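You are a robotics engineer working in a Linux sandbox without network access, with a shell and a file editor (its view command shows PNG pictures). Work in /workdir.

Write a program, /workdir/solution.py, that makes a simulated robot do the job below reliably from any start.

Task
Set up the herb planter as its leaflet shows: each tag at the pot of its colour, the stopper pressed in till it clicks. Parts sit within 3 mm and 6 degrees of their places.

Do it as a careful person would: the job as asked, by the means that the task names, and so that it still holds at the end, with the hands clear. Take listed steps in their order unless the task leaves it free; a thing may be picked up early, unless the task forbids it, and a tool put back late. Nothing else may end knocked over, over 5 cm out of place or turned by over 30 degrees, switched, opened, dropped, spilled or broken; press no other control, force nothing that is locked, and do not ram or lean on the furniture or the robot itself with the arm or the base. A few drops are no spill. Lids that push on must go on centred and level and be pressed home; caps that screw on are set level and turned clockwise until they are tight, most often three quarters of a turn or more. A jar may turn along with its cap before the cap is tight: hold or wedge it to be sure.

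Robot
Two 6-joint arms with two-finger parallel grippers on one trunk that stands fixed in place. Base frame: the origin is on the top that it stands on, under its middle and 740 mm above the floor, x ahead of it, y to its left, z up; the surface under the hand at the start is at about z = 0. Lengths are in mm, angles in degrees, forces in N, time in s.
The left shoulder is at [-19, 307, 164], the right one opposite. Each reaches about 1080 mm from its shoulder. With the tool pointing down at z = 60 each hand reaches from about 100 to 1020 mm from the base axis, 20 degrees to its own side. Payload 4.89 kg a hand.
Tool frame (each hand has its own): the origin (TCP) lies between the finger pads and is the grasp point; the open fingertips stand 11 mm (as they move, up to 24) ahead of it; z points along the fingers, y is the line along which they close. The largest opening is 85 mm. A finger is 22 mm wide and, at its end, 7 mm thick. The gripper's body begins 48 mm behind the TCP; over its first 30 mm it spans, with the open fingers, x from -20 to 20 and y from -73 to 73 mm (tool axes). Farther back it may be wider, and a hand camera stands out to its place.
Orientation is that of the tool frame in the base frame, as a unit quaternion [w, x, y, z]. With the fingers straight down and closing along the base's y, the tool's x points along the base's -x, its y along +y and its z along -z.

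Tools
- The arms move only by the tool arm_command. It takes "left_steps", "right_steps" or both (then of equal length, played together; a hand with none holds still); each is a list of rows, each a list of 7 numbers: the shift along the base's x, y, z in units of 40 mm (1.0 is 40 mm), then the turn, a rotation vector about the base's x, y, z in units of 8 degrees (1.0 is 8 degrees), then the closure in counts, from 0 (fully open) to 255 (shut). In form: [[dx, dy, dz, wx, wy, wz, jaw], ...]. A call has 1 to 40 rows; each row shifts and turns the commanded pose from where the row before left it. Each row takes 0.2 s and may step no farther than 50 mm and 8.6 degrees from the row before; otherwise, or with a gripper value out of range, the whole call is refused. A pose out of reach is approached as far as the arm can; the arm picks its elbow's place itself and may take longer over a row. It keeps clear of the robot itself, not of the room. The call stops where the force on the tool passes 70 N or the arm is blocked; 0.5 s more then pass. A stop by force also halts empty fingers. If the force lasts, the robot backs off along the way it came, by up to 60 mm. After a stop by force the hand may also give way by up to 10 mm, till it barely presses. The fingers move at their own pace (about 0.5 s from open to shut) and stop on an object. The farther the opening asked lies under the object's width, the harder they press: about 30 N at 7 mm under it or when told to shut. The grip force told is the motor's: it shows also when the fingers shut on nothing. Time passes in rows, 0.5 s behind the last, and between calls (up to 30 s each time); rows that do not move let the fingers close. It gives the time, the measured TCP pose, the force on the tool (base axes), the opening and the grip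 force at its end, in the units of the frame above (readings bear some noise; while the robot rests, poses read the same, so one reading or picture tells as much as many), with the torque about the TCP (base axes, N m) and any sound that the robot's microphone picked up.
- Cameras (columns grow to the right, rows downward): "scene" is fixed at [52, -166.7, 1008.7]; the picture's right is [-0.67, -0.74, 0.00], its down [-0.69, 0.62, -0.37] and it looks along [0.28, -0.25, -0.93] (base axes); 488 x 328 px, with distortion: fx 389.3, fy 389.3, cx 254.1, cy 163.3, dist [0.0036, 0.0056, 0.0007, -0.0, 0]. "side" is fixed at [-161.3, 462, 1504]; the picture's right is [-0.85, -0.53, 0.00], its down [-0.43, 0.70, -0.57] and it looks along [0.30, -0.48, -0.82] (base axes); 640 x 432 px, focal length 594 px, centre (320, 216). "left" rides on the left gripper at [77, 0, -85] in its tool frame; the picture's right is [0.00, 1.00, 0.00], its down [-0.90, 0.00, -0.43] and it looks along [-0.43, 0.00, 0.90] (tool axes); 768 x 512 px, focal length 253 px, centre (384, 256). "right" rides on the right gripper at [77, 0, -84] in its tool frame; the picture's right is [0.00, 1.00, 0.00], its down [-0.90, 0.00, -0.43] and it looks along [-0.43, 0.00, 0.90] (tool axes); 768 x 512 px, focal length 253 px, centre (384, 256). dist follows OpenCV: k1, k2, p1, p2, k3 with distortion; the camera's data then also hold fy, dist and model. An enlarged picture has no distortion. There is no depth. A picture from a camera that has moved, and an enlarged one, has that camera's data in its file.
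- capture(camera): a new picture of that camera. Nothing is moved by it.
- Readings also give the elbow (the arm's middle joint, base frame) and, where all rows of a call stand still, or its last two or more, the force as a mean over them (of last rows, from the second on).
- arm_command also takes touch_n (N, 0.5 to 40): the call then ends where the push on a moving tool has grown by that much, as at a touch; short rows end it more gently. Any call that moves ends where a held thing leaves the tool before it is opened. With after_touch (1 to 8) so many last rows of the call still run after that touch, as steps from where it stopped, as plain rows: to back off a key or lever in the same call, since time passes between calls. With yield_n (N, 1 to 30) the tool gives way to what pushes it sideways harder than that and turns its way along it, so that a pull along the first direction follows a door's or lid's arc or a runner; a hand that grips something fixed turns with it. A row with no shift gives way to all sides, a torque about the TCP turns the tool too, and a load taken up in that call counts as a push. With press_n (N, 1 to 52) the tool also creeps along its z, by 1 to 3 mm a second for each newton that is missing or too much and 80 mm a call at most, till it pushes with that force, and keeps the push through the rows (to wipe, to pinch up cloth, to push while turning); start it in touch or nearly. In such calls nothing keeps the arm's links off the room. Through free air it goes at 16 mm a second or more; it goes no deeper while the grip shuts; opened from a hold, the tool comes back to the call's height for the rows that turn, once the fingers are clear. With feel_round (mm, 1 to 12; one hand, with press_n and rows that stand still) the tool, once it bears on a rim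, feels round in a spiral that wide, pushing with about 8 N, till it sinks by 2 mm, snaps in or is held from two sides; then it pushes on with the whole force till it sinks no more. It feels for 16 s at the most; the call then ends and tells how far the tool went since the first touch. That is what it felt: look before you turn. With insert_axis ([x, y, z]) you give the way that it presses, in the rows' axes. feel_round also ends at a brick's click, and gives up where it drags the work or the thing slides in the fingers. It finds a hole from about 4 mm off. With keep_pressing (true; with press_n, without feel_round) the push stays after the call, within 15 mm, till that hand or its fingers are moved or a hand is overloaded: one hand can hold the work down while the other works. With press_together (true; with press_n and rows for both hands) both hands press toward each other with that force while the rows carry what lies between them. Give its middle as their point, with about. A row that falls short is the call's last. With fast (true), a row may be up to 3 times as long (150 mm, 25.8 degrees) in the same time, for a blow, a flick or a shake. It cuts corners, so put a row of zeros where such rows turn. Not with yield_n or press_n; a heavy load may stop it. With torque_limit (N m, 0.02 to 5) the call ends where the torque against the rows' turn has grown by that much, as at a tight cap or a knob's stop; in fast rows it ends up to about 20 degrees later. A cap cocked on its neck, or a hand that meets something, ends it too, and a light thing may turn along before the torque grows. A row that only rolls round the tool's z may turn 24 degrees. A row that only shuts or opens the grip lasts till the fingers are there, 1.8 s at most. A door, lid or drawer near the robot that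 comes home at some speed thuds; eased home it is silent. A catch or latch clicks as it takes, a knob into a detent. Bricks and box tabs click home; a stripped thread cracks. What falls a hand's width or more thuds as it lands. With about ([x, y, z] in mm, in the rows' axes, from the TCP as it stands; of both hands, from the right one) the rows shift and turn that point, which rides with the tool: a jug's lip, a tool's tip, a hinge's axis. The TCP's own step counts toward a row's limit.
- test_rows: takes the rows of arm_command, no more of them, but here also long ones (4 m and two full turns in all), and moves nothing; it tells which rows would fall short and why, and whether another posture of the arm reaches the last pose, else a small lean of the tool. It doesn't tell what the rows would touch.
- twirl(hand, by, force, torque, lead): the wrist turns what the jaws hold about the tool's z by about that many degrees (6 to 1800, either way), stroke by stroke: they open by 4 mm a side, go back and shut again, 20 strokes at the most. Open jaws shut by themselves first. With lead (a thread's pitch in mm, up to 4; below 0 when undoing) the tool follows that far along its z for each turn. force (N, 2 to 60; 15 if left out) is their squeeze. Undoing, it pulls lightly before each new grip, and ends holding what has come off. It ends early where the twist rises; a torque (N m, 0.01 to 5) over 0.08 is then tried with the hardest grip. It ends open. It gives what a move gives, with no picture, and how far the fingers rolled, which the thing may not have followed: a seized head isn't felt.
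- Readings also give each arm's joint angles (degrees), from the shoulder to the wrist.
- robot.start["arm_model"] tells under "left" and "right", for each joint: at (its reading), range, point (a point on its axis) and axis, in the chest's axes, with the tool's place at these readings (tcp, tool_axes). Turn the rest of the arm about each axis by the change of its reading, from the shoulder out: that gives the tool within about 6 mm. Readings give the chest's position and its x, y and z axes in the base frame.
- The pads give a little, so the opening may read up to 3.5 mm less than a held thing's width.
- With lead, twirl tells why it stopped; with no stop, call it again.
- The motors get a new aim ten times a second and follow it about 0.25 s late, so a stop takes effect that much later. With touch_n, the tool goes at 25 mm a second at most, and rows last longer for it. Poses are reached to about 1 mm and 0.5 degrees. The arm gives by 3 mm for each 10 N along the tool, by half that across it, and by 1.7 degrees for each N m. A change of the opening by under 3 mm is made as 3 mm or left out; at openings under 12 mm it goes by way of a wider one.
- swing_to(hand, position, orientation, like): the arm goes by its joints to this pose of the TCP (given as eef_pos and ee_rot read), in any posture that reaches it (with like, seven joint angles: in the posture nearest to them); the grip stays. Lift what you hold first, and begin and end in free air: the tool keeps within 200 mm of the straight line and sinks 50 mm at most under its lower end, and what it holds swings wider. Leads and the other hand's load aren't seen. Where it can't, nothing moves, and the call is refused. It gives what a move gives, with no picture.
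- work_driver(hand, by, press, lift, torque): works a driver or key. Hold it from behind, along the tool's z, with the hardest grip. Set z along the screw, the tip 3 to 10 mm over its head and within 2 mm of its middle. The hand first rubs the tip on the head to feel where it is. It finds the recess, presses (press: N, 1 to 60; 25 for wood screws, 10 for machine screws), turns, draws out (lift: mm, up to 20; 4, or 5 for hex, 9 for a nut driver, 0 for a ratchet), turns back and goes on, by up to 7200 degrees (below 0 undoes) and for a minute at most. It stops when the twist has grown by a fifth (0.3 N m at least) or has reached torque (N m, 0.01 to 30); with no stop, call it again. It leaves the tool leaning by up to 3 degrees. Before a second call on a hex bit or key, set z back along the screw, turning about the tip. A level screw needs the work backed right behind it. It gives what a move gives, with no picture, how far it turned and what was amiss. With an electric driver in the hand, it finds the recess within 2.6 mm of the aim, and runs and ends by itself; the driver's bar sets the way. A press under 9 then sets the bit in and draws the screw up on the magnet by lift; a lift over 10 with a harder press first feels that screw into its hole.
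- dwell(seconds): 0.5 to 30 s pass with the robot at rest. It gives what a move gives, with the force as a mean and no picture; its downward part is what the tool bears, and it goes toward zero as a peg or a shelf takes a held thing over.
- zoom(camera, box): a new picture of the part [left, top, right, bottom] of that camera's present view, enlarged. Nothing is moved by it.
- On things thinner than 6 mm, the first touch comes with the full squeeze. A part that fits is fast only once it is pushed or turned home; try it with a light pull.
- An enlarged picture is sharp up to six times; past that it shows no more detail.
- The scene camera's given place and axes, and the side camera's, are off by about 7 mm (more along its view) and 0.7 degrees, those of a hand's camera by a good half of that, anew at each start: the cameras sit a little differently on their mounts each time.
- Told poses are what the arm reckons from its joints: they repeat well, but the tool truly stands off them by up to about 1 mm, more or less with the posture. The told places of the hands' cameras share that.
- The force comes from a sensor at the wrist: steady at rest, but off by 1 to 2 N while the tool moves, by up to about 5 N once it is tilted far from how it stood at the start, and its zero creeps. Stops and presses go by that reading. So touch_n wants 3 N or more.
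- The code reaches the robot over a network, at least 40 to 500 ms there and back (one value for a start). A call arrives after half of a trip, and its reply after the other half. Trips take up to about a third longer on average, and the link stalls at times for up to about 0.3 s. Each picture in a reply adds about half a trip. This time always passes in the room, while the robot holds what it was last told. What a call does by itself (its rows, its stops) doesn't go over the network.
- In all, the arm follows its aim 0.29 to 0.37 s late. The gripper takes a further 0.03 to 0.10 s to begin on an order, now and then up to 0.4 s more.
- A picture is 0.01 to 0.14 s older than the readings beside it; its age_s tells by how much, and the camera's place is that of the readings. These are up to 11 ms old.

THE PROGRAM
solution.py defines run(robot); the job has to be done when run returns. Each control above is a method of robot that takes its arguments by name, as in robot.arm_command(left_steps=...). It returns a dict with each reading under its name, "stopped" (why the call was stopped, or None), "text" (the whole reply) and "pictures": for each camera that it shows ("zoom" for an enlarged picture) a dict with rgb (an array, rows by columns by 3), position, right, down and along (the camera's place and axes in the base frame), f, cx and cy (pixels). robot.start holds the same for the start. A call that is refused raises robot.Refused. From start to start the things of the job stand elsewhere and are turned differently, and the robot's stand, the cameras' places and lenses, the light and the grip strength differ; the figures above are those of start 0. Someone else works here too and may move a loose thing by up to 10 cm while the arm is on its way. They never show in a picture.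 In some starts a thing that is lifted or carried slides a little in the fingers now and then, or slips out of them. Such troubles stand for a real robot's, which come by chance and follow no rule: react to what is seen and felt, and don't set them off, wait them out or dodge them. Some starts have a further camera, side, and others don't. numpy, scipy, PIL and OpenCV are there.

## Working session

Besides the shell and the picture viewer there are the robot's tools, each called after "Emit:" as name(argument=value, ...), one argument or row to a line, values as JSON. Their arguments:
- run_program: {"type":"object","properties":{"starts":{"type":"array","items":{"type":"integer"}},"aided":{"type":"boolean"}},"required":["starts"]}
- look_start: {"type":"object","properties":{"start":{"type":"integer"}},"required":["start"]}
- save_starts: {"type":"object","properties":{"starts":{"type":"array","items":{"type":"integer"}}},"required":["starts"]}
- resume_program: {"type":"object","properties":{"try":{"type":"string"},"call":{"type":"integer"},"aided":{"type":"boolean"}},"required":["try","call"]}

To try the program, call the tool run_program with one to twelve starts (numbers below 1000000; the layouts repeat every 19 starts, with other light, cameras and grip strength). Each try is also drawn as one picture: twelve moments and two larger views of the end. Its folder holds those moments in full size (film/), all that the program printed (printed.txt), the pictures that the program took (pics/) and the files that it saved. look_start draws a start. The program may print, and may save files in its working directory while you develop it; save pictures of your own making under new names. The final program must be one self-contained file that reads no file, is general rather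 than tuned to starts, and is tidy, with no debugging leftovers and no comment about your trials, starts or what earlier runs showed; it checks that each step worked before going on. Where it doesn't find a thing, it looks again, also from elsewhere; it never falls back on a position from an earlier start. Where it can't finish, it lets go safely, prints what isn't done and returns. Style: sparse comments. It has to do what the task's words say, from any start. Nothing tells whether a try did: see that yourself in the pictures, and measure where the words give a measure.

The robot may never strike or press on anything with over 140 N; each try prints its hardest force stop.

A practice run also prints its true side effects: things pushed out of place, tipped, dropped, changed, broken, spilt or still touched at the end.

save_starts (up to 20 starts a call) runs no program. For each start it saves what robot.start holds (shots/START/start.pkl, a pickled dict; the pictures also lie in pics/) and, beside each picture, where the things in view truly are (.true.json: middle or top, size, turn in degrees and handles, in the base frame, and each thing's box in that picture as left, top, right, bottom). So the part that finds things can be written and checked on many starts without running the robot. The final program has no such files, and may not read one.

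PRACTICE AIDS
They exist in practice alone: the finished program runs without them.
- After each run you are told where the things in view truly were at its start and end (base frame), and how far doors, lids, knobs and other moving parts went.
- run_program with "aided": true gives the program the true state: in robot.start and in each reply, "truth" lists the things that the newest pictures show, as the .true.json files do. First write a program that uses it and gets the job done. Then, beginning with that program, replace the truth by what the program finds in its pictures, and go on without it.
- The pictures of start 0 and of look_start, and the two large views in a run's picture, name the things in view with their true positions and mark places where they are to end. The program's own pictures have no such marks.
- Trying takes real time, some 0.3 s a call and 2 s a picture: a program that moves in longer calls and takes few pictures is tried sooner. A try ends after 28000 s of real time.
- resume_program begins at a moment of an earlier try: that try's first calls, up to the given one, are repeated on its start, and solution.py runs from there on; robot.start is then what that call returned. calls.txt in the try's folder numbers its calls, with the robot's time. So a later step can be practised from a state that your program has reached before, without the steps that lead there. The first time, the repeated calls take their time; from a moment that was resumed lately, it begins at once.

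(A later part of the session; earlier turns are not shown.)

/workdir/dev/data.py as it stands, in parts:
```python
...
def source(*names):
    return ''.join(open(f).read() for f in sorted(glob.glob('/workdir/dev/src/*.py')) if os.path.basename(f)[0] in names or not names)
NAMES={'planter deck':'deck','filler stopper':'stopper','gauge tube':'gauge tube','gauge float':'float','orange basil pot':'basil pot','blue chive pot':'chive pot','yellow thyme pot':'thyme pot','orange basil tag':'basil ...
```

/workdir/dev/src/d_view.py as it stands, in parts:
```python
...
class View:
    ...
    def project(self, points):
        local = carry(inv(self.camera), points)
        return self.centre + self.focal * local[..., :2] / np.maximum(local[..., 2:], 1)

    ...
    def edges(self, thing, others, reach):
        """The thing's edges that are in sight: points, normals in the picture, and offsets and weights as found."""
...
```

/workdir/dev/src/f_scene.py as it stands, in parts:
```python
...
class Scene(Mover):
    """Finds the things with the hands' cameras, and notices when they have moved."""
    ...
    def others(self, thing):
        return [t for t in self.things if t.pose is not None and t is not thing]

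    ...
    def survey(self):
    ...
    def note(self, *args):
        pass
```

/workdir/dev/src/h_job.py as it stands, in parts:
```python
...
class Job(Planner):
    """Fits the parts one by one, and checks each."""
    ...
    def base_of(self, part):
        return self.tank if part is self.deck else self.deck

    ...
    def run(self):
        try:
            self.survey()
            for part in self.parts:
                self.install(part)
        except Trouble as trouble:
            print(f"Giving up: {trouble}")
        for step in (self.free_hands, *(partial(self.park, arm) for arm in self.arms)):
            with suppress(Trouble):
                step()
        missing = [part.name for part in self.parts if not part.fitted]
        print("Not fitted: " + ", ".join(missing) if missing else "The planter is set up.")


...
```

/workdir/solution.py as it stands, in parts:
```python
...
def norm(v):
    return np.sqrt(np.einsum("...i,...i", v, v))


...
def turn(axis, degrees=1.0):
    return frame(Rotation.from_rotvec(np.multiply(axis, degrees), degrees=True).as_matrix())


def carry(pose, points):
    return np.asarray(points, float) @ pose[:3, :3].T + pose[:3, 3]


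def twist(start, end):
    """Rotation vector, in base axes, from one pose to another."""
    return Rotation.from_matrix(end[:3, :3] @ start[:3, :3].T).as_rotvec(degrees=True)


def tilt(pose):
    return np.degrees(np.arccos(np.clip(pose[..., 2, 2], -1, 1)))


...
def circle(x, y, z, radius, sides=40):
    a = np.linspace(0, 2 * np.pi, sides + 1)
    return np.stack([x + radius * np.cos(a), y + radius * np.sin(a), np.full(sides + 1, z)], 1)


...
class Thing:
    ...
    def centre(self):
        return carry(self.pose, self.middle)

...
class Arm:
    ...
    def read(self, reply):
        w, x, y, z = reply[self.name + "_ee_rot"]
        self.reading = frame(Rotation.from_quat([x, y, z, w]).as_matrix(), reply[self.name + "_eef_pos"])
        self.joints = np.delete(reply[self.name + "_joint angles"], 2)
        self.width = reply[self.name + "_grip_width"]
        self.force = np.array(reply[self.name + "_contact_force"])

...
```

```bash
cd /workdir && cat > dev/debug.py <<'EOF'


import pickle, time, builtins, traceback, os
NAMES={'planter deck':'deck','filler stopper':'stopper','gauge tube':'gauge tube','gauge float':'float','orange basil pot':'basil pot','blue chive pot':'chive pot','yellow thyme pot':'thyme pot','orange basil tag':'basil tag','blue chive tag':'chive tag','yellow thyme tag':'thyme tag','planter tank':'tank','planter parts holder':'holder','herb planter leaflet':'leaflet'}
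np.set_printoptions(suppress=True, precision=1, linewidth=200)
STATE = dict(n=0, clock=0, truth={}, log='log.txt', sheet=[], t0=time.process_time())
def print(*a):
    with open(STATE['log'], 'a') as f: builtins.print(f"[{STATE['n']} {STATE['clock']:.0f}s]", *a, file=f)
def _truth(r):
    T = r.get('truth')
    if T:
        for t in (T['things'] if isinstance(T, dict) else T):
            if t['name'] in NAMES: STATE['truth'][NAMES[t['name']]] = (t, STATE['n'])
class Recorder:
    def __init__(s, robot):
        s.robot, s.start, s.Refused, s.rec = robot, robot.start, robot.Refused, []
        _truth(s.start)
    def __getattr__(s, name):
        def call(**k):
            STATE['n'] += 1
            try: r = getattr(s.robot, name)(**k)
            except s.Refused as e:
                s.rec.append((name, k, str(e))); raise
            STATE['clock'] = r.get('clock', STATE['clock']); _truth(r)
            q = dict(r); q['pictures'] = {c: {a: b for a, b in p.items() if a != 'rgb'} for c, p in (r.get('pictures') or {}).items()}
            s.rec.append((name, k, q))
            if r.get('stopped') and 'touch_n' not in k or 'heard' in r.get('text', ''):
                print('   >>', r.get('stopped'), [l for l in r['text'].splitlines() if 'heard' in l])
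            return r
        return call
def _err(thing, pose):
    if thing.name not in STATE['truth'] or pose is None: return ''
    t, n = STATE['truth'][thing.name]
    d = carry(pose, thing.middle) - t['centre']
    yaw = (np.degrees(np.arctan2(pose[1, 0], pose[0, 0])) - t['yaw'] + 90) % 180 - 90
    return f"| err {d} yaw {'-' if thing.solids[0].is_round else round(yaw, 1)} tilt {tilt(pose):.0f}/{t['tilt']}" + ('' if n >= STATE['n'] - 0 else f' (old {n})')
def _six(T): return np.r_[T[:3, 3], twist(np.eye(4), T)]
def _crop(job, view, part, label):
    c = view.project(part.centre); h = int(np.clip(part.radius * view.focal / norm(part.centre - view.eye) * 1.5, 50, 380)); k = 130 / h
    im = cv2.warpAffine(np.clip(view.image, 0, 255).astype(np.uint8), np.array([[k, 0, -(c[0] - h) * k], [0, k, -(c[1] - h) * k]]), (260, 260), flags=cv2.INTER_CUBIC)
    for t in {part, job.base_of(part)}:
        if t.pose is None: continue
        P, N, o, w = view.edges(t, job.others(t), 2)
        for p, oo, ww in zip(view.project(P), o, w):
            cv2.circle(im, tuple(np.int32((p - c + h) * k * 16).tolist()), 10, (0, 255, 255) if abs(oo) < .8 and ww[0] > .15 * ww[1] else (255, 0, 255), -1, cv2.LINE_AA, 4)
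    cv2.putText(im, f"{STATE['n']} {label}", (3, 12), 0, .42, (255, 255, 0), 1)
    STATE['sheet'].append(im)
def _note(self, what, thing=None, *a):
    name = thing.name if thing else ''
    if what in ('identify', 'refresh', 'rival'):
        print(f'  {what} {name} {a[0]:.2f}', None if a[1] is None else carry(a[1], thing.middle), _err(thing, a[1]))
    elif what == 'plan':
        P = a[0]; h = turn(Z, -P.grip.spin) @ P.hand
        print(f"PLAN {name} {P.arm.name} cost {P.cost:.1f} lean {np.degrees(np.arctan2(-h[1, 2], -h[2, 2])):.0f} w{P.grip.width} hand {P.hand[:3, 3]} spot {None if P.spot is None else P.spot[:3, 3]}")
    elif what in ('held', 'check'):
        print(f'  {what} {name}', {t.name: round(float(v), 2) for t, v in a[0].items()}, _six(a[1]), *[round(float(x), 2) for x in a[3:]], _err(thing, thing.pose), _err(self.base_of(thing), self.base_of(thing).pose))
        _crop(self, a[2], thing, what + ' ' + name)
    elif what == 'surveyed':
        print('SURVEY walls', [t.pose[:2, 3] for t in self.things[-3:-1]], 'rel', self.things[-3].pose[1, 3] + 200 - self.tank.centre[1], self.things[-2].pose[0, 3] - 200 - self.tank.centre[0], 'mount', _six(self.arms[0].mount.pose))
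        for t in self.things[:-3]: print('     ', t.name, None if t.pose is None else t.centre, _err(t, t.pose))
    else:
        print(f'  {what} {name}', *[round(float(x), 1) if isinstance(x, (float, np.floating)) else x for x in a])
Scene.note = _note
def run(robot):
    R = Recorder(robot); job = Job(R); STATE['job'] = job
    try: job.run()
    except Exception: print('CRASH', traceback.format_exc())
    print('cpu', round(time.process_time() - STATE['t0']))
    if STATE['log'] == 'log.txt':
        pickle.dump(dict(start=robot.start, rec=R.rec), open('rec.pkl', 'wb'))
    S = STATE['sheet']
    if S:
        S += [S[0] * 0] * (-len(S) % 6)
        cv2.imwrite(STATE['log'].replace('log.txt', 'sheet.jpg'), np.vstack([np.hstack(S[i:i + 6]) for i in range(0, len(S), 6)])[..., ::-1])
    builtins.print(*[l for l in open(STATE['log']) if any(k in l for k in ('Fitting', 'Giving', 'CRASH', 'Not fitted', 'set up', 'Putting'))][:8], sep='')
EOF
cat > dev/build.py <<'EOF'
import sys,glob,re
src=''.join(open(f).read() for f in sorted(glob.glob('/workdir/dev/src/*.py')))
if 'final' in sys.argv:
    src=re.sub(r'\n    def note\(self, \*args\):\n        pass\n','',src)
    src=re.sub(r'^ *self\.note\(.*\)\n','',src,flags=re.M)
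    assert 'note(' not in src
else: src+=open('/workdir/dev/debug.py').read()
compile(src,'s','exec');open('/workdir/solution.py','w').write(src);print(len(src.splitlines()),'lines')
EOF
python - <<'EOF'
p='/workdir/dev/src/h_job.py';s=open(p).read()
s=s.replace("            self.survey()\n","            self.survey()\n            self.note(\"surveyed\")\n");open(p,'w').write(s)
EOF
python dev/build.py
```

```text
1561 lines
```

Emit:
run_program(
  starts=[0,39],
  aided=true,
)

```text
start 0: the program ran to its end; ended at 295 s after 99 calls; force stops 0; side effects: none; picture: runs/016_start0/film.png
truly, at the start (base frame, mm): planter deck middle [302.0, -355.0, 9.0], turned -90.0 degrees; orange basil pot middle [309.0, -116.0, 46.0], turned -33.0 degrees; orange basil tag middle [238.0, -611.0, 27.0], turned -89.0 degrees; blue chive pot middle [426.0, -145.0, 57.0], turned -35.0 degrees; blue chive tag middle [239.0, -666.0, 27.0], turned -89.0 degrees; yellow thyme pot middle [162.0, -204.0, 44.0], turned -142.0 degrees; yellow thyme tag middle [237.0, -556.0, 27.0], turned -89.0 degrees; gauge tube middle [374.0, -727.0, 31.0], turned 70.0 degrees; gauge float middle [300.0, -609.0, 41.0], turned -89.0 degrees; filler stopper middle [417.0, -746.0, 12.0], turned 95.0 degrees; return spring middle [428.0, 103.0, 40.0], turned -90.0 degrees; return spring middle [428.0, 157.0, 40.0], turned -90.0 degrees; planter tank middle [433.0, -360.0, 34.0], turned -90.0 degrees; spring holder middle [428.0, 130.0, 16.0], turned -90.0 degrees; planter parts holder middle [270.0, -610.0, 12.0], turned -89.0 degrees; post cap middle [333.0, 125.0, 10.0], turned -90.0 degrees
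truly, at the end (base frame, mm): planter deck middle [432.0, -362.0, 70.0], turned -90.0 degrees; orange basil pot middle [309.0, -116.0, 46.0], turned -33.0 degrees; orange basil tag middle [238.0, -611.0, 27.0], turned -89.0 degrees; blue chive pot middle [426.0, -145.0, 57.0], turned -35.0 degrees; blue chive tag middle [239.0, -666.0, 27.0], turned -89.0 degrees; yellow thyme pot middle [162.0, -204.0, 44.0], turned -142.0 degrees; yellow thyme tag middle [237.0, -556.0, 27.0], turned -89.0 degrees; gauge tube middle [454.0, -468.0, 69.0], turned 140.0 degrees; gauge float middle [300.0, -609.0, 41.0], turned -89.0 degrees; filler stopper middle [412.0, -468.0, 81.0], turned 57.0 degrees
[94 247s] Fitting the gauge tube: there is no free way for the right arm
[95 255s] Fitting the gauge tube: there is no free way for the right arm
[96 263s] Fitting the gauge tube: there is no free way for the right arm
[97 272s] Fitting the gauge tube: there is no free way for the right arm
[98 280s] Fitting the gauge tube: there is no free way for the right arm
[98 280s] Giving up: the gauge tube could not be fitted
[99 295s] Not fitted: gauge tube, float, basil pot, chive pot, thyme pot, thyme tag, basil tag, chive tag

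start 39: the program ran to its end; ended at 658 s after 275 calls; force stops 0; side effects: none; picture: runs/016_start39/film.png
truly, at the start (base frame, mm): planter deck middle [127.0, -153.0, 9.0], turned 5.0 degrees; orange basil pot middle [305.0, 111.0, 46.0], turned -132.0 degrees; orange basil tag middle [345.0, -486.0, 27.0], turned -81.0 degrees; blue chive pot middle [423.0, 40.0, 57.0], turned -21.0 degrees; blue chive tag middle [353.0, -540.0, 27.0], turned -81.0 degrees; yellow thyme pot middle [198.0, 25.0, 44.0], turned -101.0 degrees; yellow thyme tag middle [336.0, -431.0, 27.0], turned -81.0 degrees; gauge tube middle [242.0, -392.0, 31.0], turned -3.0 degrees; gauge float middle [406.0, -476.0, 41.0], turned -81.0 degrees; filler stopper middle [457.0, -527.0, 12.0], turned 79.0 degrees; herb planter leaflet middle [572.0, -227.0, 133.0], turned -90.0 degrees; planter parts holder middle [376.0, -481.0, 12.0], turned -81.0 degrees; planter tank middle [383.0, -210.0, 34.0], turned -90.0 degrees; return spring middle [378.0, 253.0, 40.0], turned -90.0 degrees; spring holder middle [378.0, 280.0, 16.0], turned -90.0 degrees; return spring middle [378.0, 307.0, 40.0], turned -90.0 degrees
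truly, at the end (base frame, mm): planter deck middle [370.0, -213.0, 70.0], turned -91.0 degrees; orange basil pot middle [305.0, 111.0, 46.0], turned -132.0 degrees; orange basil tag middle [345.0, -486.0, 27.0], turned -81.0 degrees; blue chive pot middle [423.0, 40.0, 57.0], turned -21.0 degrees; blue chive tag middle [353.0, -540.0, 27.0], turned -81.0 degrees; yellow thyme pot middle [198.0, 25.0, 44.0], turned -101.0 degrees; yellow thyme tag middle [336.0, -431.0, 27.0], turned -81.0 degrees; gauge tube middle [388.0, -319.0, 69.0], turned 68.0 degrees; gauge float middle [406.0, -476.0, 41.0], turned -81.0 degrees; filler stopper middle [347.0, -319.0, 81.0], turned 67.0 degrees
[47 134s] Fitting the deck: the deck did not go in
[83 212s] Fitting the deck: the deck did not go in
[119 291s] Fitting the deck: the deck did not go in
[155 370s] Fitting the deck: the deck did not go in
[274 624s] Fitting the gauge tube: no hand gets at the gauge tube
[274 624s] Fitting the gauge tube: no hand gets at the gauge tube
[274 624s] Fitting the gauge tube: no hand gets at the gauge tube
[274 624s] Fitting the gauge tube: no hand gets at the gauge tube
```

```bash
cd /workdir; cat runs/016_start0/log.txt | cut -c1-220; head -75 runs/016_start39/log.txt | cut -c1-220
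```

```text
[4 5s]   identify tank 0.42 [ 429.  -359.2   34.5] | err [-4.   0.8  0.5] yaw 0.0 tilt 0/0 (old 1)
[4 5s]   identify leaflet 0.43 [ 629.4 -401.1  132.5] | err [-2.6 -7.1 -0.5] yaw 0.2 tilt 0/0 (old 1)
[11 25s]   identify deck 0.49 [ 300.5 -354.8    8.5] | err [-1.5  0.2 -0.5] yaw 0.7 tilt 0/0
[11 25s]   identify basil pot 0.49 [ 309.3 -115.5   45.8] | err [ 0.3  0.5 -0.2] yaw - tilt 0/0
[11 25s]   identify chive pot 0.50 [ 426.8 -143.9   56.9] | err [ 0.8  1.1 -0.1] yaw - tilt 0/0
[11 25s]   identify thyme pot 0.42 [ 161.9 -203.5   43.8] | err [-0.1  0.5 -0.2] yaw - tilt 0/0
[17 45s]   identify thyme tag 0.26 [ 237.4 -554.8   27. ] | err [ 0.4  1.2 -0. ] yaw 0.3 tilt 0/0
[17 45s]   identify basil tag 0.37 [ 238.7 -609.9   27. ] | err [ 0.7  1.1 -0. ] yaw 0.4 tilt 0/0
[17 45s]   identify chive tag 0.24 [ 239.7 -664.7   27. ] | err [ 0.7  1.3 -0. ] yaw 0.1 tilt 0/0
[17 45s]   identify holder 0.87 [ 270.6 -609.    11.4] | err [ 0.6  1.  -0.6] yaw 0.2 tilt 0/0
[17 45s]   identify stopper 0.63 [ 417.3 -744.5   12. ] | err [ 0.3  1.5 -0. ] yaw - tilt 0/0
[17 45s]   identify gauge tube 0.49 [ 374.  -726.3   31. ] | err [-0.   0.7 -0. ] yaw - tilt 0/0
[17 45s]   identify float 0.45 [ 300.4 -608.4   41. ] | err [ 0.4  0.6 -0. ] yaw - tilt 0/0
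[17 45s] SURVEY walls [array([   0. , -994.4]), array([947.9,   0. ])] rel -435.85333380244094 314.8661518494153 mount [ 0.9  1.1  3.4  0.1 -0.2 -0.4]
[17 45s]       tank [ 433.  -358.6   34.4] | err [0.  1.4 0.4] yaw 0.1 tilt 0/0
[17 45s]       leaflet [ 629.4 -401.1  132.5] | err [-2.6 -7.1 -0.5] yaw 0.2 tilt 0/0
[17 45s]       holder [ 270.7 -609.2   11.3] | err [ 0.7  0.8 -0.7] yaw 0.2 tilt 0/0
[17 45s]       deck [ 302.4 -354.3    8.4] | err [ 0.4  0.7 -0.6] yaw 0.4 tilt 0/0
[17 45s]       stopper [ 417.6 -744.7   12. ] | err [ 0.6  1.3 -0. ] yaw - tilt 0/0
[17 45s]       gauge tube [ 374.2 -726.4   31. ] | err [ 0.2  0.6 -0. ] yaw - tilt 0/0
[17 45s]       float [ 300.6 -608.5   40.9] | err [ 0.6  0.5 -0.1] yaw - tilt 0/0
[17 45s]       basil pot [ 308.9 -115.    45.9] | err [-0.1  1.  -0.1] yaw - tilt 0/0
[17 45s]       chive pot [ 426.5 -143.5   56.9] | err [ 0.5  1.5 -0.1] yaw - tilt 0/0
[17 45s]       thyme pot [ 160.9 -203.8   43.9] | err [-1.1  0.2 -0.1] yaw - tilt 0/0
[17 45s]       thyme tag [ 237.5 -555.    27. ] | err [ 0.5  1.  -0. ] yaw 0.2 tilt 0/0
[17 45s]       basil tag [ 238.8 -610.1   27. ] | err [ 0.8  0.9 -0. ] yaw 0.3 tilt 0/0
[17 45s]       chive tag [ 239.9 -664.8   27. ] | err [ 0.9  1.2 -0. ] yaw 0.2 tilt 0/0
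[17 45s] PLAN deck right cost 0.9 lean -0 w21 hand [ 5.   9.  34.3] spot None
[20 75s]   refresh holder 0.78 [ 270.2 -609.2   11.3] | err [ 0.2  0.8 -0.7] yaw 0.1 tilt 0/0
[20 75s]   refresh deck 0.65 [ 302.  -354.4    8.3] | err [ 0.   0.6 -0.7] yaw 0.4 tilt 0/0
[20 75s]   refresh thyme tag 0.16 [ 238. -554.   27.] | err [ 1.  2. -0.] yaw -0.4 tilt 0/0
[20 75s]   rival thyme tag 0.11 [ 226.9 -568.4   27. ] | err [-10.1 -12.4   0. ] yaw 3.8 tilt 0/0
[23 80s]   refresh deck 0.60 [ 301.8 -354.6    8.3] | err [-0.2  0.4 -0.7] yaw 0.4 tilt 0/0
[23 80s]   refresh thyme tag 0.19 [ 238.2 -554.3   27. ] | err [ 1.2  1.7 -0. ] yaw 1.0 tilt 0/0
[23 80s]   rival thyme tag 0.26 [ 220.  -564.7   22. ] | err [-17.   -8.7  -5. ] yaw -24.8 tilt 0/0
[24 84s]   closed deck 20.9
[27 89s]   held deck {'deck': 0.96, 'tank': 0.54} [-0.6 -0.  -0.   0.1  0.  -0. ] | err [-0.5 -0.   0.1] yaw 0.4 tilt 0/0 | err [-1.2  0.8  0.4] yaw 0.1 tilt 0/0
[29 91s]   held deck {'deck': 0.97, 'tank': 0.71} [-0.1 -0.1 -0.2 -0.  -0.   0.1] | err [-0.4  0.2 -0.6] yaw -0.1 tilt 0/0 | err [0.  2.  0.4] yaw 0.1 tilt 0/0
[31 95s]   lowered deck 2.6 [ 0.5 -0.6 -1.8]
[32 113s]   felt deck -2.4 None
[35 117s]   check deck {'deck': 0.98, 'tank': 0.79} [ 2.4 -0.8 -0.4  0.2  0.1 -0.1] 0.69 | err [ 0.   0.8 -1. ] yaw 0.1 tilt 0/0 | err [0.8 2.2 0.4] yaw 0.2 tilt 0/0
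[41 130s] PLAN stopper right cost 1.8 lean 45 w24 hand [ 0.   8.6 35. ] spot None
[44 141s]   refresh holder 0.67 [ 272.3 -609.7   11.3] | err [ 2.3  0.3 -0.7] yaw 0.6 tilt 0/0
[44 141s]   refresh stopper 0.65 [ 419.2 -744.    11.9] | err [ 2.2  2.  -0.1] yaw - tilt 0/0
[44 141s]   refresh gauge tube 0.32 [ 375.3 -726.2   31. ] | err [ 1.3  0.8 -0. ] yaw - tilt 0/0
[44 141s]   rival gauge tube 0.31 [ 375.1 -726.2   31. ] | err [ 1.1  0.8 -0. ] yaw - tilt 0/0
[44 141s]   refresh float 0.25 [ 289.6 -605.1   40.9] | err [-10.4   3.9  -0.1] yaw - tilt 0/0
[44 141s]   rival float 0.00 None 
[44 141s]   refresh basil tag 0.16 [ 242.  -610.7   27. ] | err [ 4.   0.3 -0. ] yaw -1.8 tilt 0/0
[44 141s]   rival basil tag 0.22 [ 227.7 -598.6   44.8] | err [-10.3  12.4  17.8] yaw 59.6 tilt 0/0
[44 141s]   refresh chive tag 0.27 [ 256.4 -665.8   27. ] | err [17.4  0.2 -0. ] yaw 21.5 tilt 0/0
[44 141s]   rival chive tag 0.24 [ 225.9 -664.5   25.2] | err [-13.1   1.5  -1.8] yaw -11.0 tilt 90/0
[44 141s] PLAN stopper right cost 1.8 lean 45 w24 hand [ 0.   8.6 35. ] spot None
[47 146s]   refresh holder 0.67 [ 272.2 -609.8   11.3] | err [ 2.2  0.2 -0.7] yaw 0.7 tilt 0/0
[47 146s]   refresh stopper 0.66 [ 419.1 -744.    11.9] | err [ 2.1  2.  -0.1] yaw - tilt 0/0
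[47 146s]   refresh gauge tube 0.32 [ 375.2 -726.2   31. ] | err [ 1.2  0.8 -0. ] yaw - tilt 0/0
[47 146s]   rival gauge tube 0.30 [ 374.6 -726.4   31. ] | err [ 0.6  0.6 -0. ] yaw - tilt 0/0
[47 146s]   refresh float 0.25 [ 289.7 -605.2   40.9] | err [-10.3   3.8  -0.1] yaw - tilt 0/0
[47 146s]   rival float 0.00 None 
[47 146s]   refresh basil tag 0.18 [ 242.9 -611.    27. ] | err [ 4.9  0.  -0. ] yaw 1.5 tilt 0/0
[47 146s]   rival basil tag 0.22 [ 228.  -598.6   44.8] | err [-10.   12.4  17.8] yaw 59.6 tilt 0/0
[47 146s]   refresh chive tag 0.26 [ 256.8 -665.9   27. ] | err [17.8  0.1 -0. ] yaw 21.9 tilt 0/0
[47 146s]   rival chive tag 0.20 [ 225.8 -665.    25.1] | err [-13.2   1.   -1.9] yaw -22.2 tilt 90/0
[50 152s]   refresh holder 0.64 [ 278.4 -609.    11.3] | err [ 8.4  1.  -0.7] yaw 0.4 tilt 0/0
[50 152s]   refresh stopper 0.42 [ 420.1 -743.4   11.8] | err [ 3.1  2.6 -0.2] yaw - tilt 0/0
[50 152s]   rival stopper 0.42 [ 420.2 -743.4   11.9] | err [ 3.2  2.6 -0.1] yaw - tilt 0/0
[50 152s]   refresh float 0.23 [ 295.8 -607.3   40.9] | err [-4.2  1.7 -0.1] yaw - tilt 0/0
[50 152s]   rival float 0.00 None 
[50 152s]   refresh basil tag 0.20 [ 212.5 -605.    27. ] | err [-25.5   6.   -0. ] yaw -6.2 tilt 0/0
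[50 152s]   rival basil tag 0.22 [ 299.3 -624.6   42.5] | err [ 61.3 -13.6  15.5] yaw -21.3 tilt 90/0
[50 152s]   refresh chive tag 0.17 [ 222.6 -664.4   27. ] | err [-16.4   1.6  -0. ] yaw 11.2 tilt 0/0
[50 152s]   rival chive tag 0.08 [ -39.1 -627.8   50.2] | err [-278.1   38.2   23.2] yaw 4.9 tilt 0/0
[51 155s]   closed stopper 22.9
[54 161s]   held stopper {'stopper': 0.49, 'deck': 0.91} [  0.1  -1.3   0.  -11.2  -0.2  -0. ] | err [ 5.1 -1.4 -0.5] yaw - tilt 11/1 | err [ 0.9  0.7 -1. ] yaw 0.2 tilt 0/0
[56 164s]   held stopper {'stopper': 0.35, 'deck': 0.97} [-0.3  0.5 -0.5  1.3  0.2 -0. ] | err [ 5.  -0.8 -0.3] yaw - tilt 2/11 | err [ 0.3  1.1 -1. ] yaw 0.2 tilt 0/0
[58 167s]   lowered stopper 10.8 [2.8 0.3 2.4]
[59 171s]    >> stopped in row 3 (right hand): it sank and bears again, or is held from two sides; the commanded pose is now the measured one []
[59 171s]   felt stopper 2.7 stopped in row 3 (right hand): it sank and bears again, or is held from two sides; the commanded pose is now the measured one
[60 173s]    >> stopped in row 5 (right hand): the force on the tool changed by as much as was asked; the commanded pose now lies on the row's line, as far along as the tool got ['heard: snap']
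[60 173s]   pushed stopper -0.9 True
[63 177s]   check stopper {'stopper': 0.91, 'deck': 0.98} [ 0.2  0.8  0.5 -0.4 -0.2  0.1] 0.73 | err [ 0.8  0.6 -0.4] yaw - tilt 0/0 | err [ 0.7  0.8 -1.1] yaw 0.1 tilt 0/0
[63 177s] PLAN gauge tube right cost 0.5 lean 15 w22 hand [ 0.   4.1 74. ] spot None
[66 185s]   refresh gauge tube 0.42 [ 373.6 -725.7   31. ] | err [-0.4  1.3 -0. ] yaw - tilt 0/0
[66 185s]   rival gauge tube 0.37 [ 374.2 -730.6   31. ] | err [ 0.2 -3.6 -0. ] yaw - tilt 0/0
[66 185s]   refresh chive tag 0.11 [ 222.3 -664.7   27. ] | err [-16.7   1.3  -0. ] yaw 5.4 tilt 0/0
[66 185s]   rival chive tag 0.39 [ 239.9 -664.6   27. ] | err [ 0.9  1.4 -0. ] yaw -0.2 tilt 0/0
[66 185s] PLAN gauge tube right cost 0.5 lean 15 w22 hand [ 0.   4.1 74. ] spot None
[69 189s]   refresh gauge tube 0.41 [ 373.6 -726.    31. ] | err [-0.4  1.  -0. ] yaw - tilt 0/0
[69 189s]   rival gauge tube 0.36 [ 373.4 -730.9   31. ] | err [-0.6 -3.9  0. ] yaw - tilt 0/0
[69 189s]   refresh chive tag 0.41 [ 239.9 -665.    26.9] | err [ 0.9  1.  -0.1] yaw -0.4 tilt 0/0
[69 189s]   rival chive tag 0.40 [ 239.9 -665.    27. ] | err [ 0.9  1.  -0. ] yaw -0.4 tilt 0/0
[72 195s]   refresh gauge tube 0.46 [ 373.5 -726.1   30.9] | err [-0.5  0.9 -0.1] yaw - tilt 0/0
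[72 195s]   refresh chive tag 0.36 [ 240.2 -664.5   27. ] | err [ 1.2  1.5 -0. ] yaw 0.6 tilt 0/0
[72 195s]   rival chive tag 0.32 [ 238.7 -665.2   27. ] | err [-0.3  0.8 -0. ] yaw -0.5 tilt 0/0
[73 198s]   closed gauge tube 20.5
[76 204s]   held gauge tube {'gauge tube': 0.62, 'deck': 0.98} [ 0.3 -0.1  2.  -0.9  0.5  0. ] | err [-1.9  0.6  1.3] yaw - tilt 1/0 | err [ 0.3  1.1 -1. ] yaw 0.2 tilt 0/0
[78 206s]   held gauge tube {'gauge tube': 0.62, 'deck': 0.98} [-0.   0.5 -0.2  0.  -0.   0. ] | err [-1.9  1.2  1.9] yaw - tilt 0/1 | err [ 0.1  1.  -1. ] yaw 0.2 tilt 0/0
[80 212s]   lowered gauge tube 2.4 [-0.5 -0.1  0. ]
[83 215s]   check gauge tube {'gauge tube': 0.79, 'deck': 0.95} [ 0.3 -1.3  1.5 -0.6 -0.2 -0.2] 0.0 | err [-2.2  0.7  0.9] yaw - tilt 0/0 | err [-0.9  0.8 -1. ] yaw 0.4 tilt 0/0
[87 223s]   check gauge tube {'gauge tube': 0.89, 'deck': 0.96} [ 0.4  0.7 -0.5 -0.2  0.4  0.1] 0.0 | err [-0.   0.8 -1.1] yaw - tilt 0/0 | err [-0.5  1.2 -1. ] yaw 0.4 tilt 0/0
[89 233s]   identify gauge tube 0.00 None 
[91 238s]   identify gauge tube 0.04 [ 484.9 -447.6   10.3] | err [ 30.9  20.4 -58.7] yaw - tilt 86/0
[93 242s]   identify gauge tube 0.25 [ -50.3 -751.    31. ] | err [-504.3 -283.   -38. ] yaw - tilt 0/0
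[93 242s] PLAN gauge tube right cost 2.4 lean 60 w22 hand [ 0.  16.3 67.3] spot None
[94 247s] Fitting the gauge tube: there is no free way for the right arm
[94 247s] PLAN gauge tube right cost 2.4 lean 60 w22 hand [ 0.  16.3 67.3] spot None
[95 255s] Fitting the gauge tube: there is no free way for the right arm
[95 255s] PLAN gauge tube right cost 2.4 lean 60 w22 hand [ 0.  16.3 67.3] spot None
[96 263s] Fitting the gauge tube: there is no free way for the right arm
[96 263s] PLAN gauge tube right cost 2.4 lean 60 w22 hand [ 0.  16.3 67.3] spot None
[97 272s] Fitting the gauge tube: there is no free way for the right arm
[97 272s] PLAN gauge tube right cost 2.4 lean 60 w22 hand [ 0.  16.3 67.3] spot None
[98 280s] Fitting the gauge tube: there is no free way for the right arm
[98 280s] Giving up: the gauge tube could not be fitted
[99 295s] Not fitted: gauge tube, float, basil pot, chive pot, thyme pot, thyme tag, basil tag, chive tag
[99 295s] cpu 89
[4 6s]   identify tank 0.46 [ 383.9 -217.    34.5] | err [ 0.9 -7.   0.5] yaw -0.9 tilt 0/0 (old 1)
[4 6s]   identify leaflet 0.41 [ 572.8 -236.8  132.5] | err [ 0.8 -9.8 -0.5] yaw 0.5 tilt 0/0 (old 1)
[11 26s]   identify deck 0.40 [ 132.7 -157.     8.5] | err [ 5.7 -4.  -0.5] yaw 0.2 tilt 0/0
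[11 26s]   identify basil pot 0.50 [305.8 110.1  45.8] | err [ 0.8 -0.9 -0.2] yaw - tilt 0/0
[11 26s]   identify chive pot 0.40 [423.5  39.2  56.8] | err [ 0.5 -0.8 -0.2] yaw - tilt 0/0
[11 26s]   identify thyme pot 0.47 [198.5  24.6  43.8] | err [ 0.5 -0.4 -0.2] yaw - tilt 0/0
[17 43s]   identify thyme tag 0.51 [ 335.8 -432.5   27. ] | err [-0.2 -1.5  0. ] yaw 0.1 tilt 0/0
[17 43s]   identify basil tag 0.42 [ 343.6 -486.8   27. ] | err [-1.4 -0.8  0. ] yaw -0.0 tilt 0/0
[17 43s]   identify chive tag 0.24 [ 352.5 -541.7   27. ] | err [-0.5 -1.7  0. ] yaw 0.9 tilt 0/0
[17 43s]   identify holder 0.89 [ 375.6 -481.6   11.5] | err [-0.4 -0.6 -0.5] yaw -0.2 tilt 0/0
[17 43s]   identify stopper 0.48 [ 456.1 -528.6   12. ] | err [-0.9 -1.6  0. ] yaw - tilt 0/0
[17 43s]   identify gauge tube 0.64 [ 241.4 -392.7   31. ] | err [-0.6 -0.7  0. ] yaw - tilt 0/0
[17 43s]   identify float 0.39 [ 405.1 -477.    41. ] | err [-0.9 -1.   0. ] yaw - tilt 0/0
[17 43s] SURVEY walls [array([   0. , -856.3]), array([892.1,   0. ])] rel -447.285030302991 308.54188517246496 mount [-0.5  1.5 -8.1  0.6  0.1 -0.3]
[17 43s]       tank [ 383.6 -209.    34.6] | err [0.6 1.  0.6] yaw -0.1 tilt 0/0
[17 43s]       leaflet [ 572.8 -236.8  132.5] | err [ 0.8 -9.8 -0.5] yaw 0.5 tilt 0/0
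[17 43s]       holder [ 375.4 -481.5   11.5] | err [-0.6 -0.5 -0.5] yaw -0.2 tilt 0/0
[17 43s]       deck [ 126.4 -154.     8.4] | err [-0.6 -1.  -0.6] yaw 0.1 tilt 0/0
[17 43s]       stopper [ 455.7 -528.2   12. ] | err [-1.3 -1.2  0. ] yaw - tilt 0/0
[17 43s]       gauge tube [ 241.2 -392.6   31. ] | err [-0.8 -0.6  0. ] yaw - tilt 0/0
[17 43s]       float [ 404.7 -476.8   41. ] | err [-1.3 -0.8 -0. ] yaw - tilt 0/0
[17 43s]       basil pot [305.5 109.4  45.8] | err [ 0.5 -1.6 -0.2] yaw - tilt 0/0
[17 43s]       chive pot [423.3  38.5  56.8] | err [ 0.3 -1.5 -0.2] yaw - tilt 0/0
[17 43s]       thyme pot [198.   23.9  43.9] | err [ 0.  -1.1 -0.1] yaw - tilt 0/0
[17 43s]       thyme tag [ 335.5 -432.4   27. ] | err [-0.5 -1.4  0. ] yaw 0.0 tilt 0/0
[17 43s]       basil tag [ 343.3 -486.1   27. ] | err [-1.7 -0.1  0. ] yaw -0.3 tilt 0/0
[17 43s]       chive tag [ 352.3 -541.6   27. ] | err [-0.7 -1.6 -0. ] yaw 0.7 tilt 0/0
[17 43s] PLAN deck right cost 1.0 lean -0 w21 hand [ 5.   9.  34.3] spot None
[20 75s]   refresh deck 0.68 [ 126.1 -153.6    8.1] | err [-0.9 -0.6 -0.9] yaw 0.1 tilt 0/0
[23 78s]   refresh deck 0.68 [ 126.2 -153.4    8. ] | err [-0.8 -0.4 -1. ] yaw 0.1 tilt 0/0
[24 80s]   closed deck 20.9
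[27 86s]   held deck {'deck': 0.94, 'tank': 0.67} [ 0.9 -0.2  0.2 -0.  -0.1  0.1] | err [-0.5 -0.7  0.1] yaw -0.0 tilt 0/0 | err [ 2.3 -2.3  0.6] yaw -0.1 tilt 0/0
[29 88s]   held deck {'deck': 0.96, 'tank': 0.48} [-0.   0.3 -0.2  0.1 -0.  -0.1] | err [-0.  -1.1 -0.5] yaw -0.0 tilt 0/0 | err [ 2.7 -7.2  0.6] yaw 0.3 tilt 0/0
[31 91s]   lowered deck 6.5 [-0.3 -0.4  1.1]
[32 100s]    >> stopped in row 3 (right hand): it sank and bears again, or is held from two sides; the commanded pose is now the measured one []
[32 100s]   felt deck 2.8 stopped in row 3 (right hand): it sank and bears again, or is held from two sides; the commanded pose is now the measured one
[34 102s]   held deck {'deck': 0.94, 'tank': 0.64} [ 0.6 -0.2  0.7 -0.  -2.3  0.4] | err [-0.7 -0.7  0.1] yaw -0.4 tilt 2/2 | err [  2.1 -14.8   0.6] yaw -0.5 tilt 0/0
[36 104s]   held deck {'deck': 0.95, 'tank': 0.62} [ 0.1 -0.  -0.3  0.   0.   0. ] | err [-0.3 -1.3  0.1] yaw -0.4 tilt 0/0 | err [  2.1 -12.9   0.6] yaw -0.5 tilt 0/0
[38 106s]   lowered deck 6.7 [-0.6  0.5  1.2]
[39 117s]    >> stopped in row 3 (right hand): it sank and bears again, or is held from two sides; the commanded pose is now the measured one []
[39 117s]   felt deck 3.0 stopped in row 3 (right hand): it sank and bears again, or is held from two sides; the commanded pose is now the measured one
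[41 118s]   held deck {'deck': 0.95, 'tank': 0.7} [-0.5  0.3  0.6  0.3  1.2 -0.4] | err [-0.3 -0.8 -0.2] yaw -0.5 tilt 2/1 | err [  2.2 -14.5   0.6] yaw -0.5 tilt 0/0
[43 119s]   held deck {'deck': 0.96, 'tank': 0.61} [-0.1  0.2  0.1  0.  -0.1 -0.1] | err [ 0.1 -0.8 -0.3] yaw -0.5 tilt 0/0 | err [  2.1 -18.2   0.6] yaw -0.5 tilt 0/0
[45 122s]   lowered deck 6.5 [-0.5  0.9  0.9]
[46 132s]    >> stopped in row 3 (right hand): it sank and bears again, or is held from two sides; the commanded pose is now the measured one []
[46 132s]   felt deck 3.1 stopped in row 3 (right hand): it sank and bears again, or is held from two sides; the commanded pose is now the measured one
[47 134s] Fitting the deck: the deck did not go in
[53 147s]   identify deck 0.67 [ 126.7 -153.4    8.5] | err [-0.3 -0.4 -0.5] yaw -0.5 tilt 0/0
[53 147s] PLAN deck right cost 1.1 lean -0 w21 hand [ 5.   9.  34.3] spot None
[56 152s]   refresh deck 0.69 [ 126.4 -153.2    8.2] | err [-0.6 -0.2 -0.8] yaw -0.5 tilt 0/0
[59 155s]   refresh deck 0.68 [ 126.5 -153.     8. ] | err [-0.5  0.  -1. ] yaw -0.5 tilt 0/0
[60 158s]   closed deck 20.9
[63 164s]   held deck {'deck': 0.91, 'tank': 0.73} [ 0.7 -0.5  0.5 -0.1  0.   0.1] | err [ 0.  -1.2 -0.7] yaw -0.4 tilt 0/0 | err [  1.1 -17.6   0.6] yaw -0.0 tilt 0/0
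[65 166s]   held deck {'deck': 0.96, 'tank': 0.61} [0.1 0.3 0.2 0.  0.  0. ] | err [-0.6 -1.1  0. ] yaw 0.1 tilt 0/0 | err [  1.6 -18.7   0.6] yaw 0.0 tilt 0/0
[67 168s]   lowered deck 6.8 [ 0.4  0.1 -1.3]
[68 179s]    >> stopped in row 3 (right hand): it sank and bears again, or is held from two sides; the commanded pose is now the measured one []
[68 179s]   felt deck 3.2 stopped in row 3 (right hand): it sank and bears again, or is held from two sides; the commanded pose is now the measured one
[70 180s]   held deck {'deck': 0.95, 'tank': 0.52} [ 0.5 -0.1  0.3 -1.  -2.   0.1] | err [-0.  -0.8 -0.2] yaw -0.1 tilt 2/2 | err [  3.3 -17.6   0.6] yaw -0.1 tilt 0/0
[72 182s]   held deck {'deck': 0.96, 'tank': 0.48} [ 0.1 -0.5 -0.1 -0.1  0.   0. ] | err [-0.2 -0.6 -0.2] yaw -0.0 tilt 0/0 | err [  2.9 -20.6   0.6] yaw 0.0 tilt 0/0
[74 184s]   lowered deck 6.5 [-0.8  1.1  2.3]
[75 195s]    >> stopped in row 3 (right hand): it sank and bears again, or is held from two sides; the commanded pose is now the measured one []
[75 195s]   felt deck 2.6 stopped in row 3 (right hand): it sank and bears again, or is held from two sides; the commanded pose is now the measured one
[77 196s]   held deck {'deck': 0.94, 'tank': 0.65} [-0.3  0.3  0.8 -0.3  1.8  0.6] | err [-0.3 -0.9 -0.1] yaw -0.1 tilt 2/1 | err [  1.7 -16.1   0.6] yaw -0.1 tilt 0/0
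[79 198s]   held deck {'deck': 0.94, 'tank': 0.62} [-0.   0.2  0.3  0.1  0.  -0. ] | err [-0.4 -0.7  0.1] yaw -0.1 tilt 0/0 | err [  1.9 -19.1   0.6] yaw -0.0 tilt 0/0
[81 201s]   lowered deck 6.8 [-0.2  0.  -2.8]
[82 211s]    >> stopped in row 3 (right hand): it sank and bears again, or is held from two sides; the commanded pose is now the measured one []
[82 211s]   felt deck 3.0 stopped in row 3 (right hand): it sank and bears again, or is held from two sides; the commanded pose is now the measured one
[83 212s] Fitting the deck: the deck did not go in
[89 226s]   identify deck 0.65 [ 126.2 -152.7    8.5] | err [-0.8 -0.7 -0.5] yaw -0.1 tilt 0/0
[89 226s] PLAN deck right cost 1.1 lean -0 w21 hand [ 5.   9.  34.3] spot None
[92 230s]   refresh deck 0.68 [ 126.3 -152.6    8.3] | err [-0.7 -0.6 -0.7] yaw -0.1 tilt 0/0
[95 234s]   refresh deck 0.68 [ 126.3 -152.3    8. ] | err [-0.7 -0.3 -1. ] yaw -0.1 tilt 0/0
[96 236s]   closed deck 20.9
[99 242s]   held deck {'deck': 0.89, 'tank': 0.74} [ 0.5  0.1  0.5 -0.  -0.2 -0.3] | err [-0.7 -0.6 -0.6] yaw 0.0 tilt 0/0 | err [  1.3 -12.2   0.6] yaw 0.3 tilt 0/0
[101 244s]   held deck {'deck': 0.93, 'tank': 0.68} [ 0.4  0.4 -0.1 -0.   0.   0.1] | err [-0.2 -1.2 -0.5] yaw 0.1 tilt 0/0 | err [  1.4 -16.1   0.6] yaw 0.3 tilt 0/0
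```

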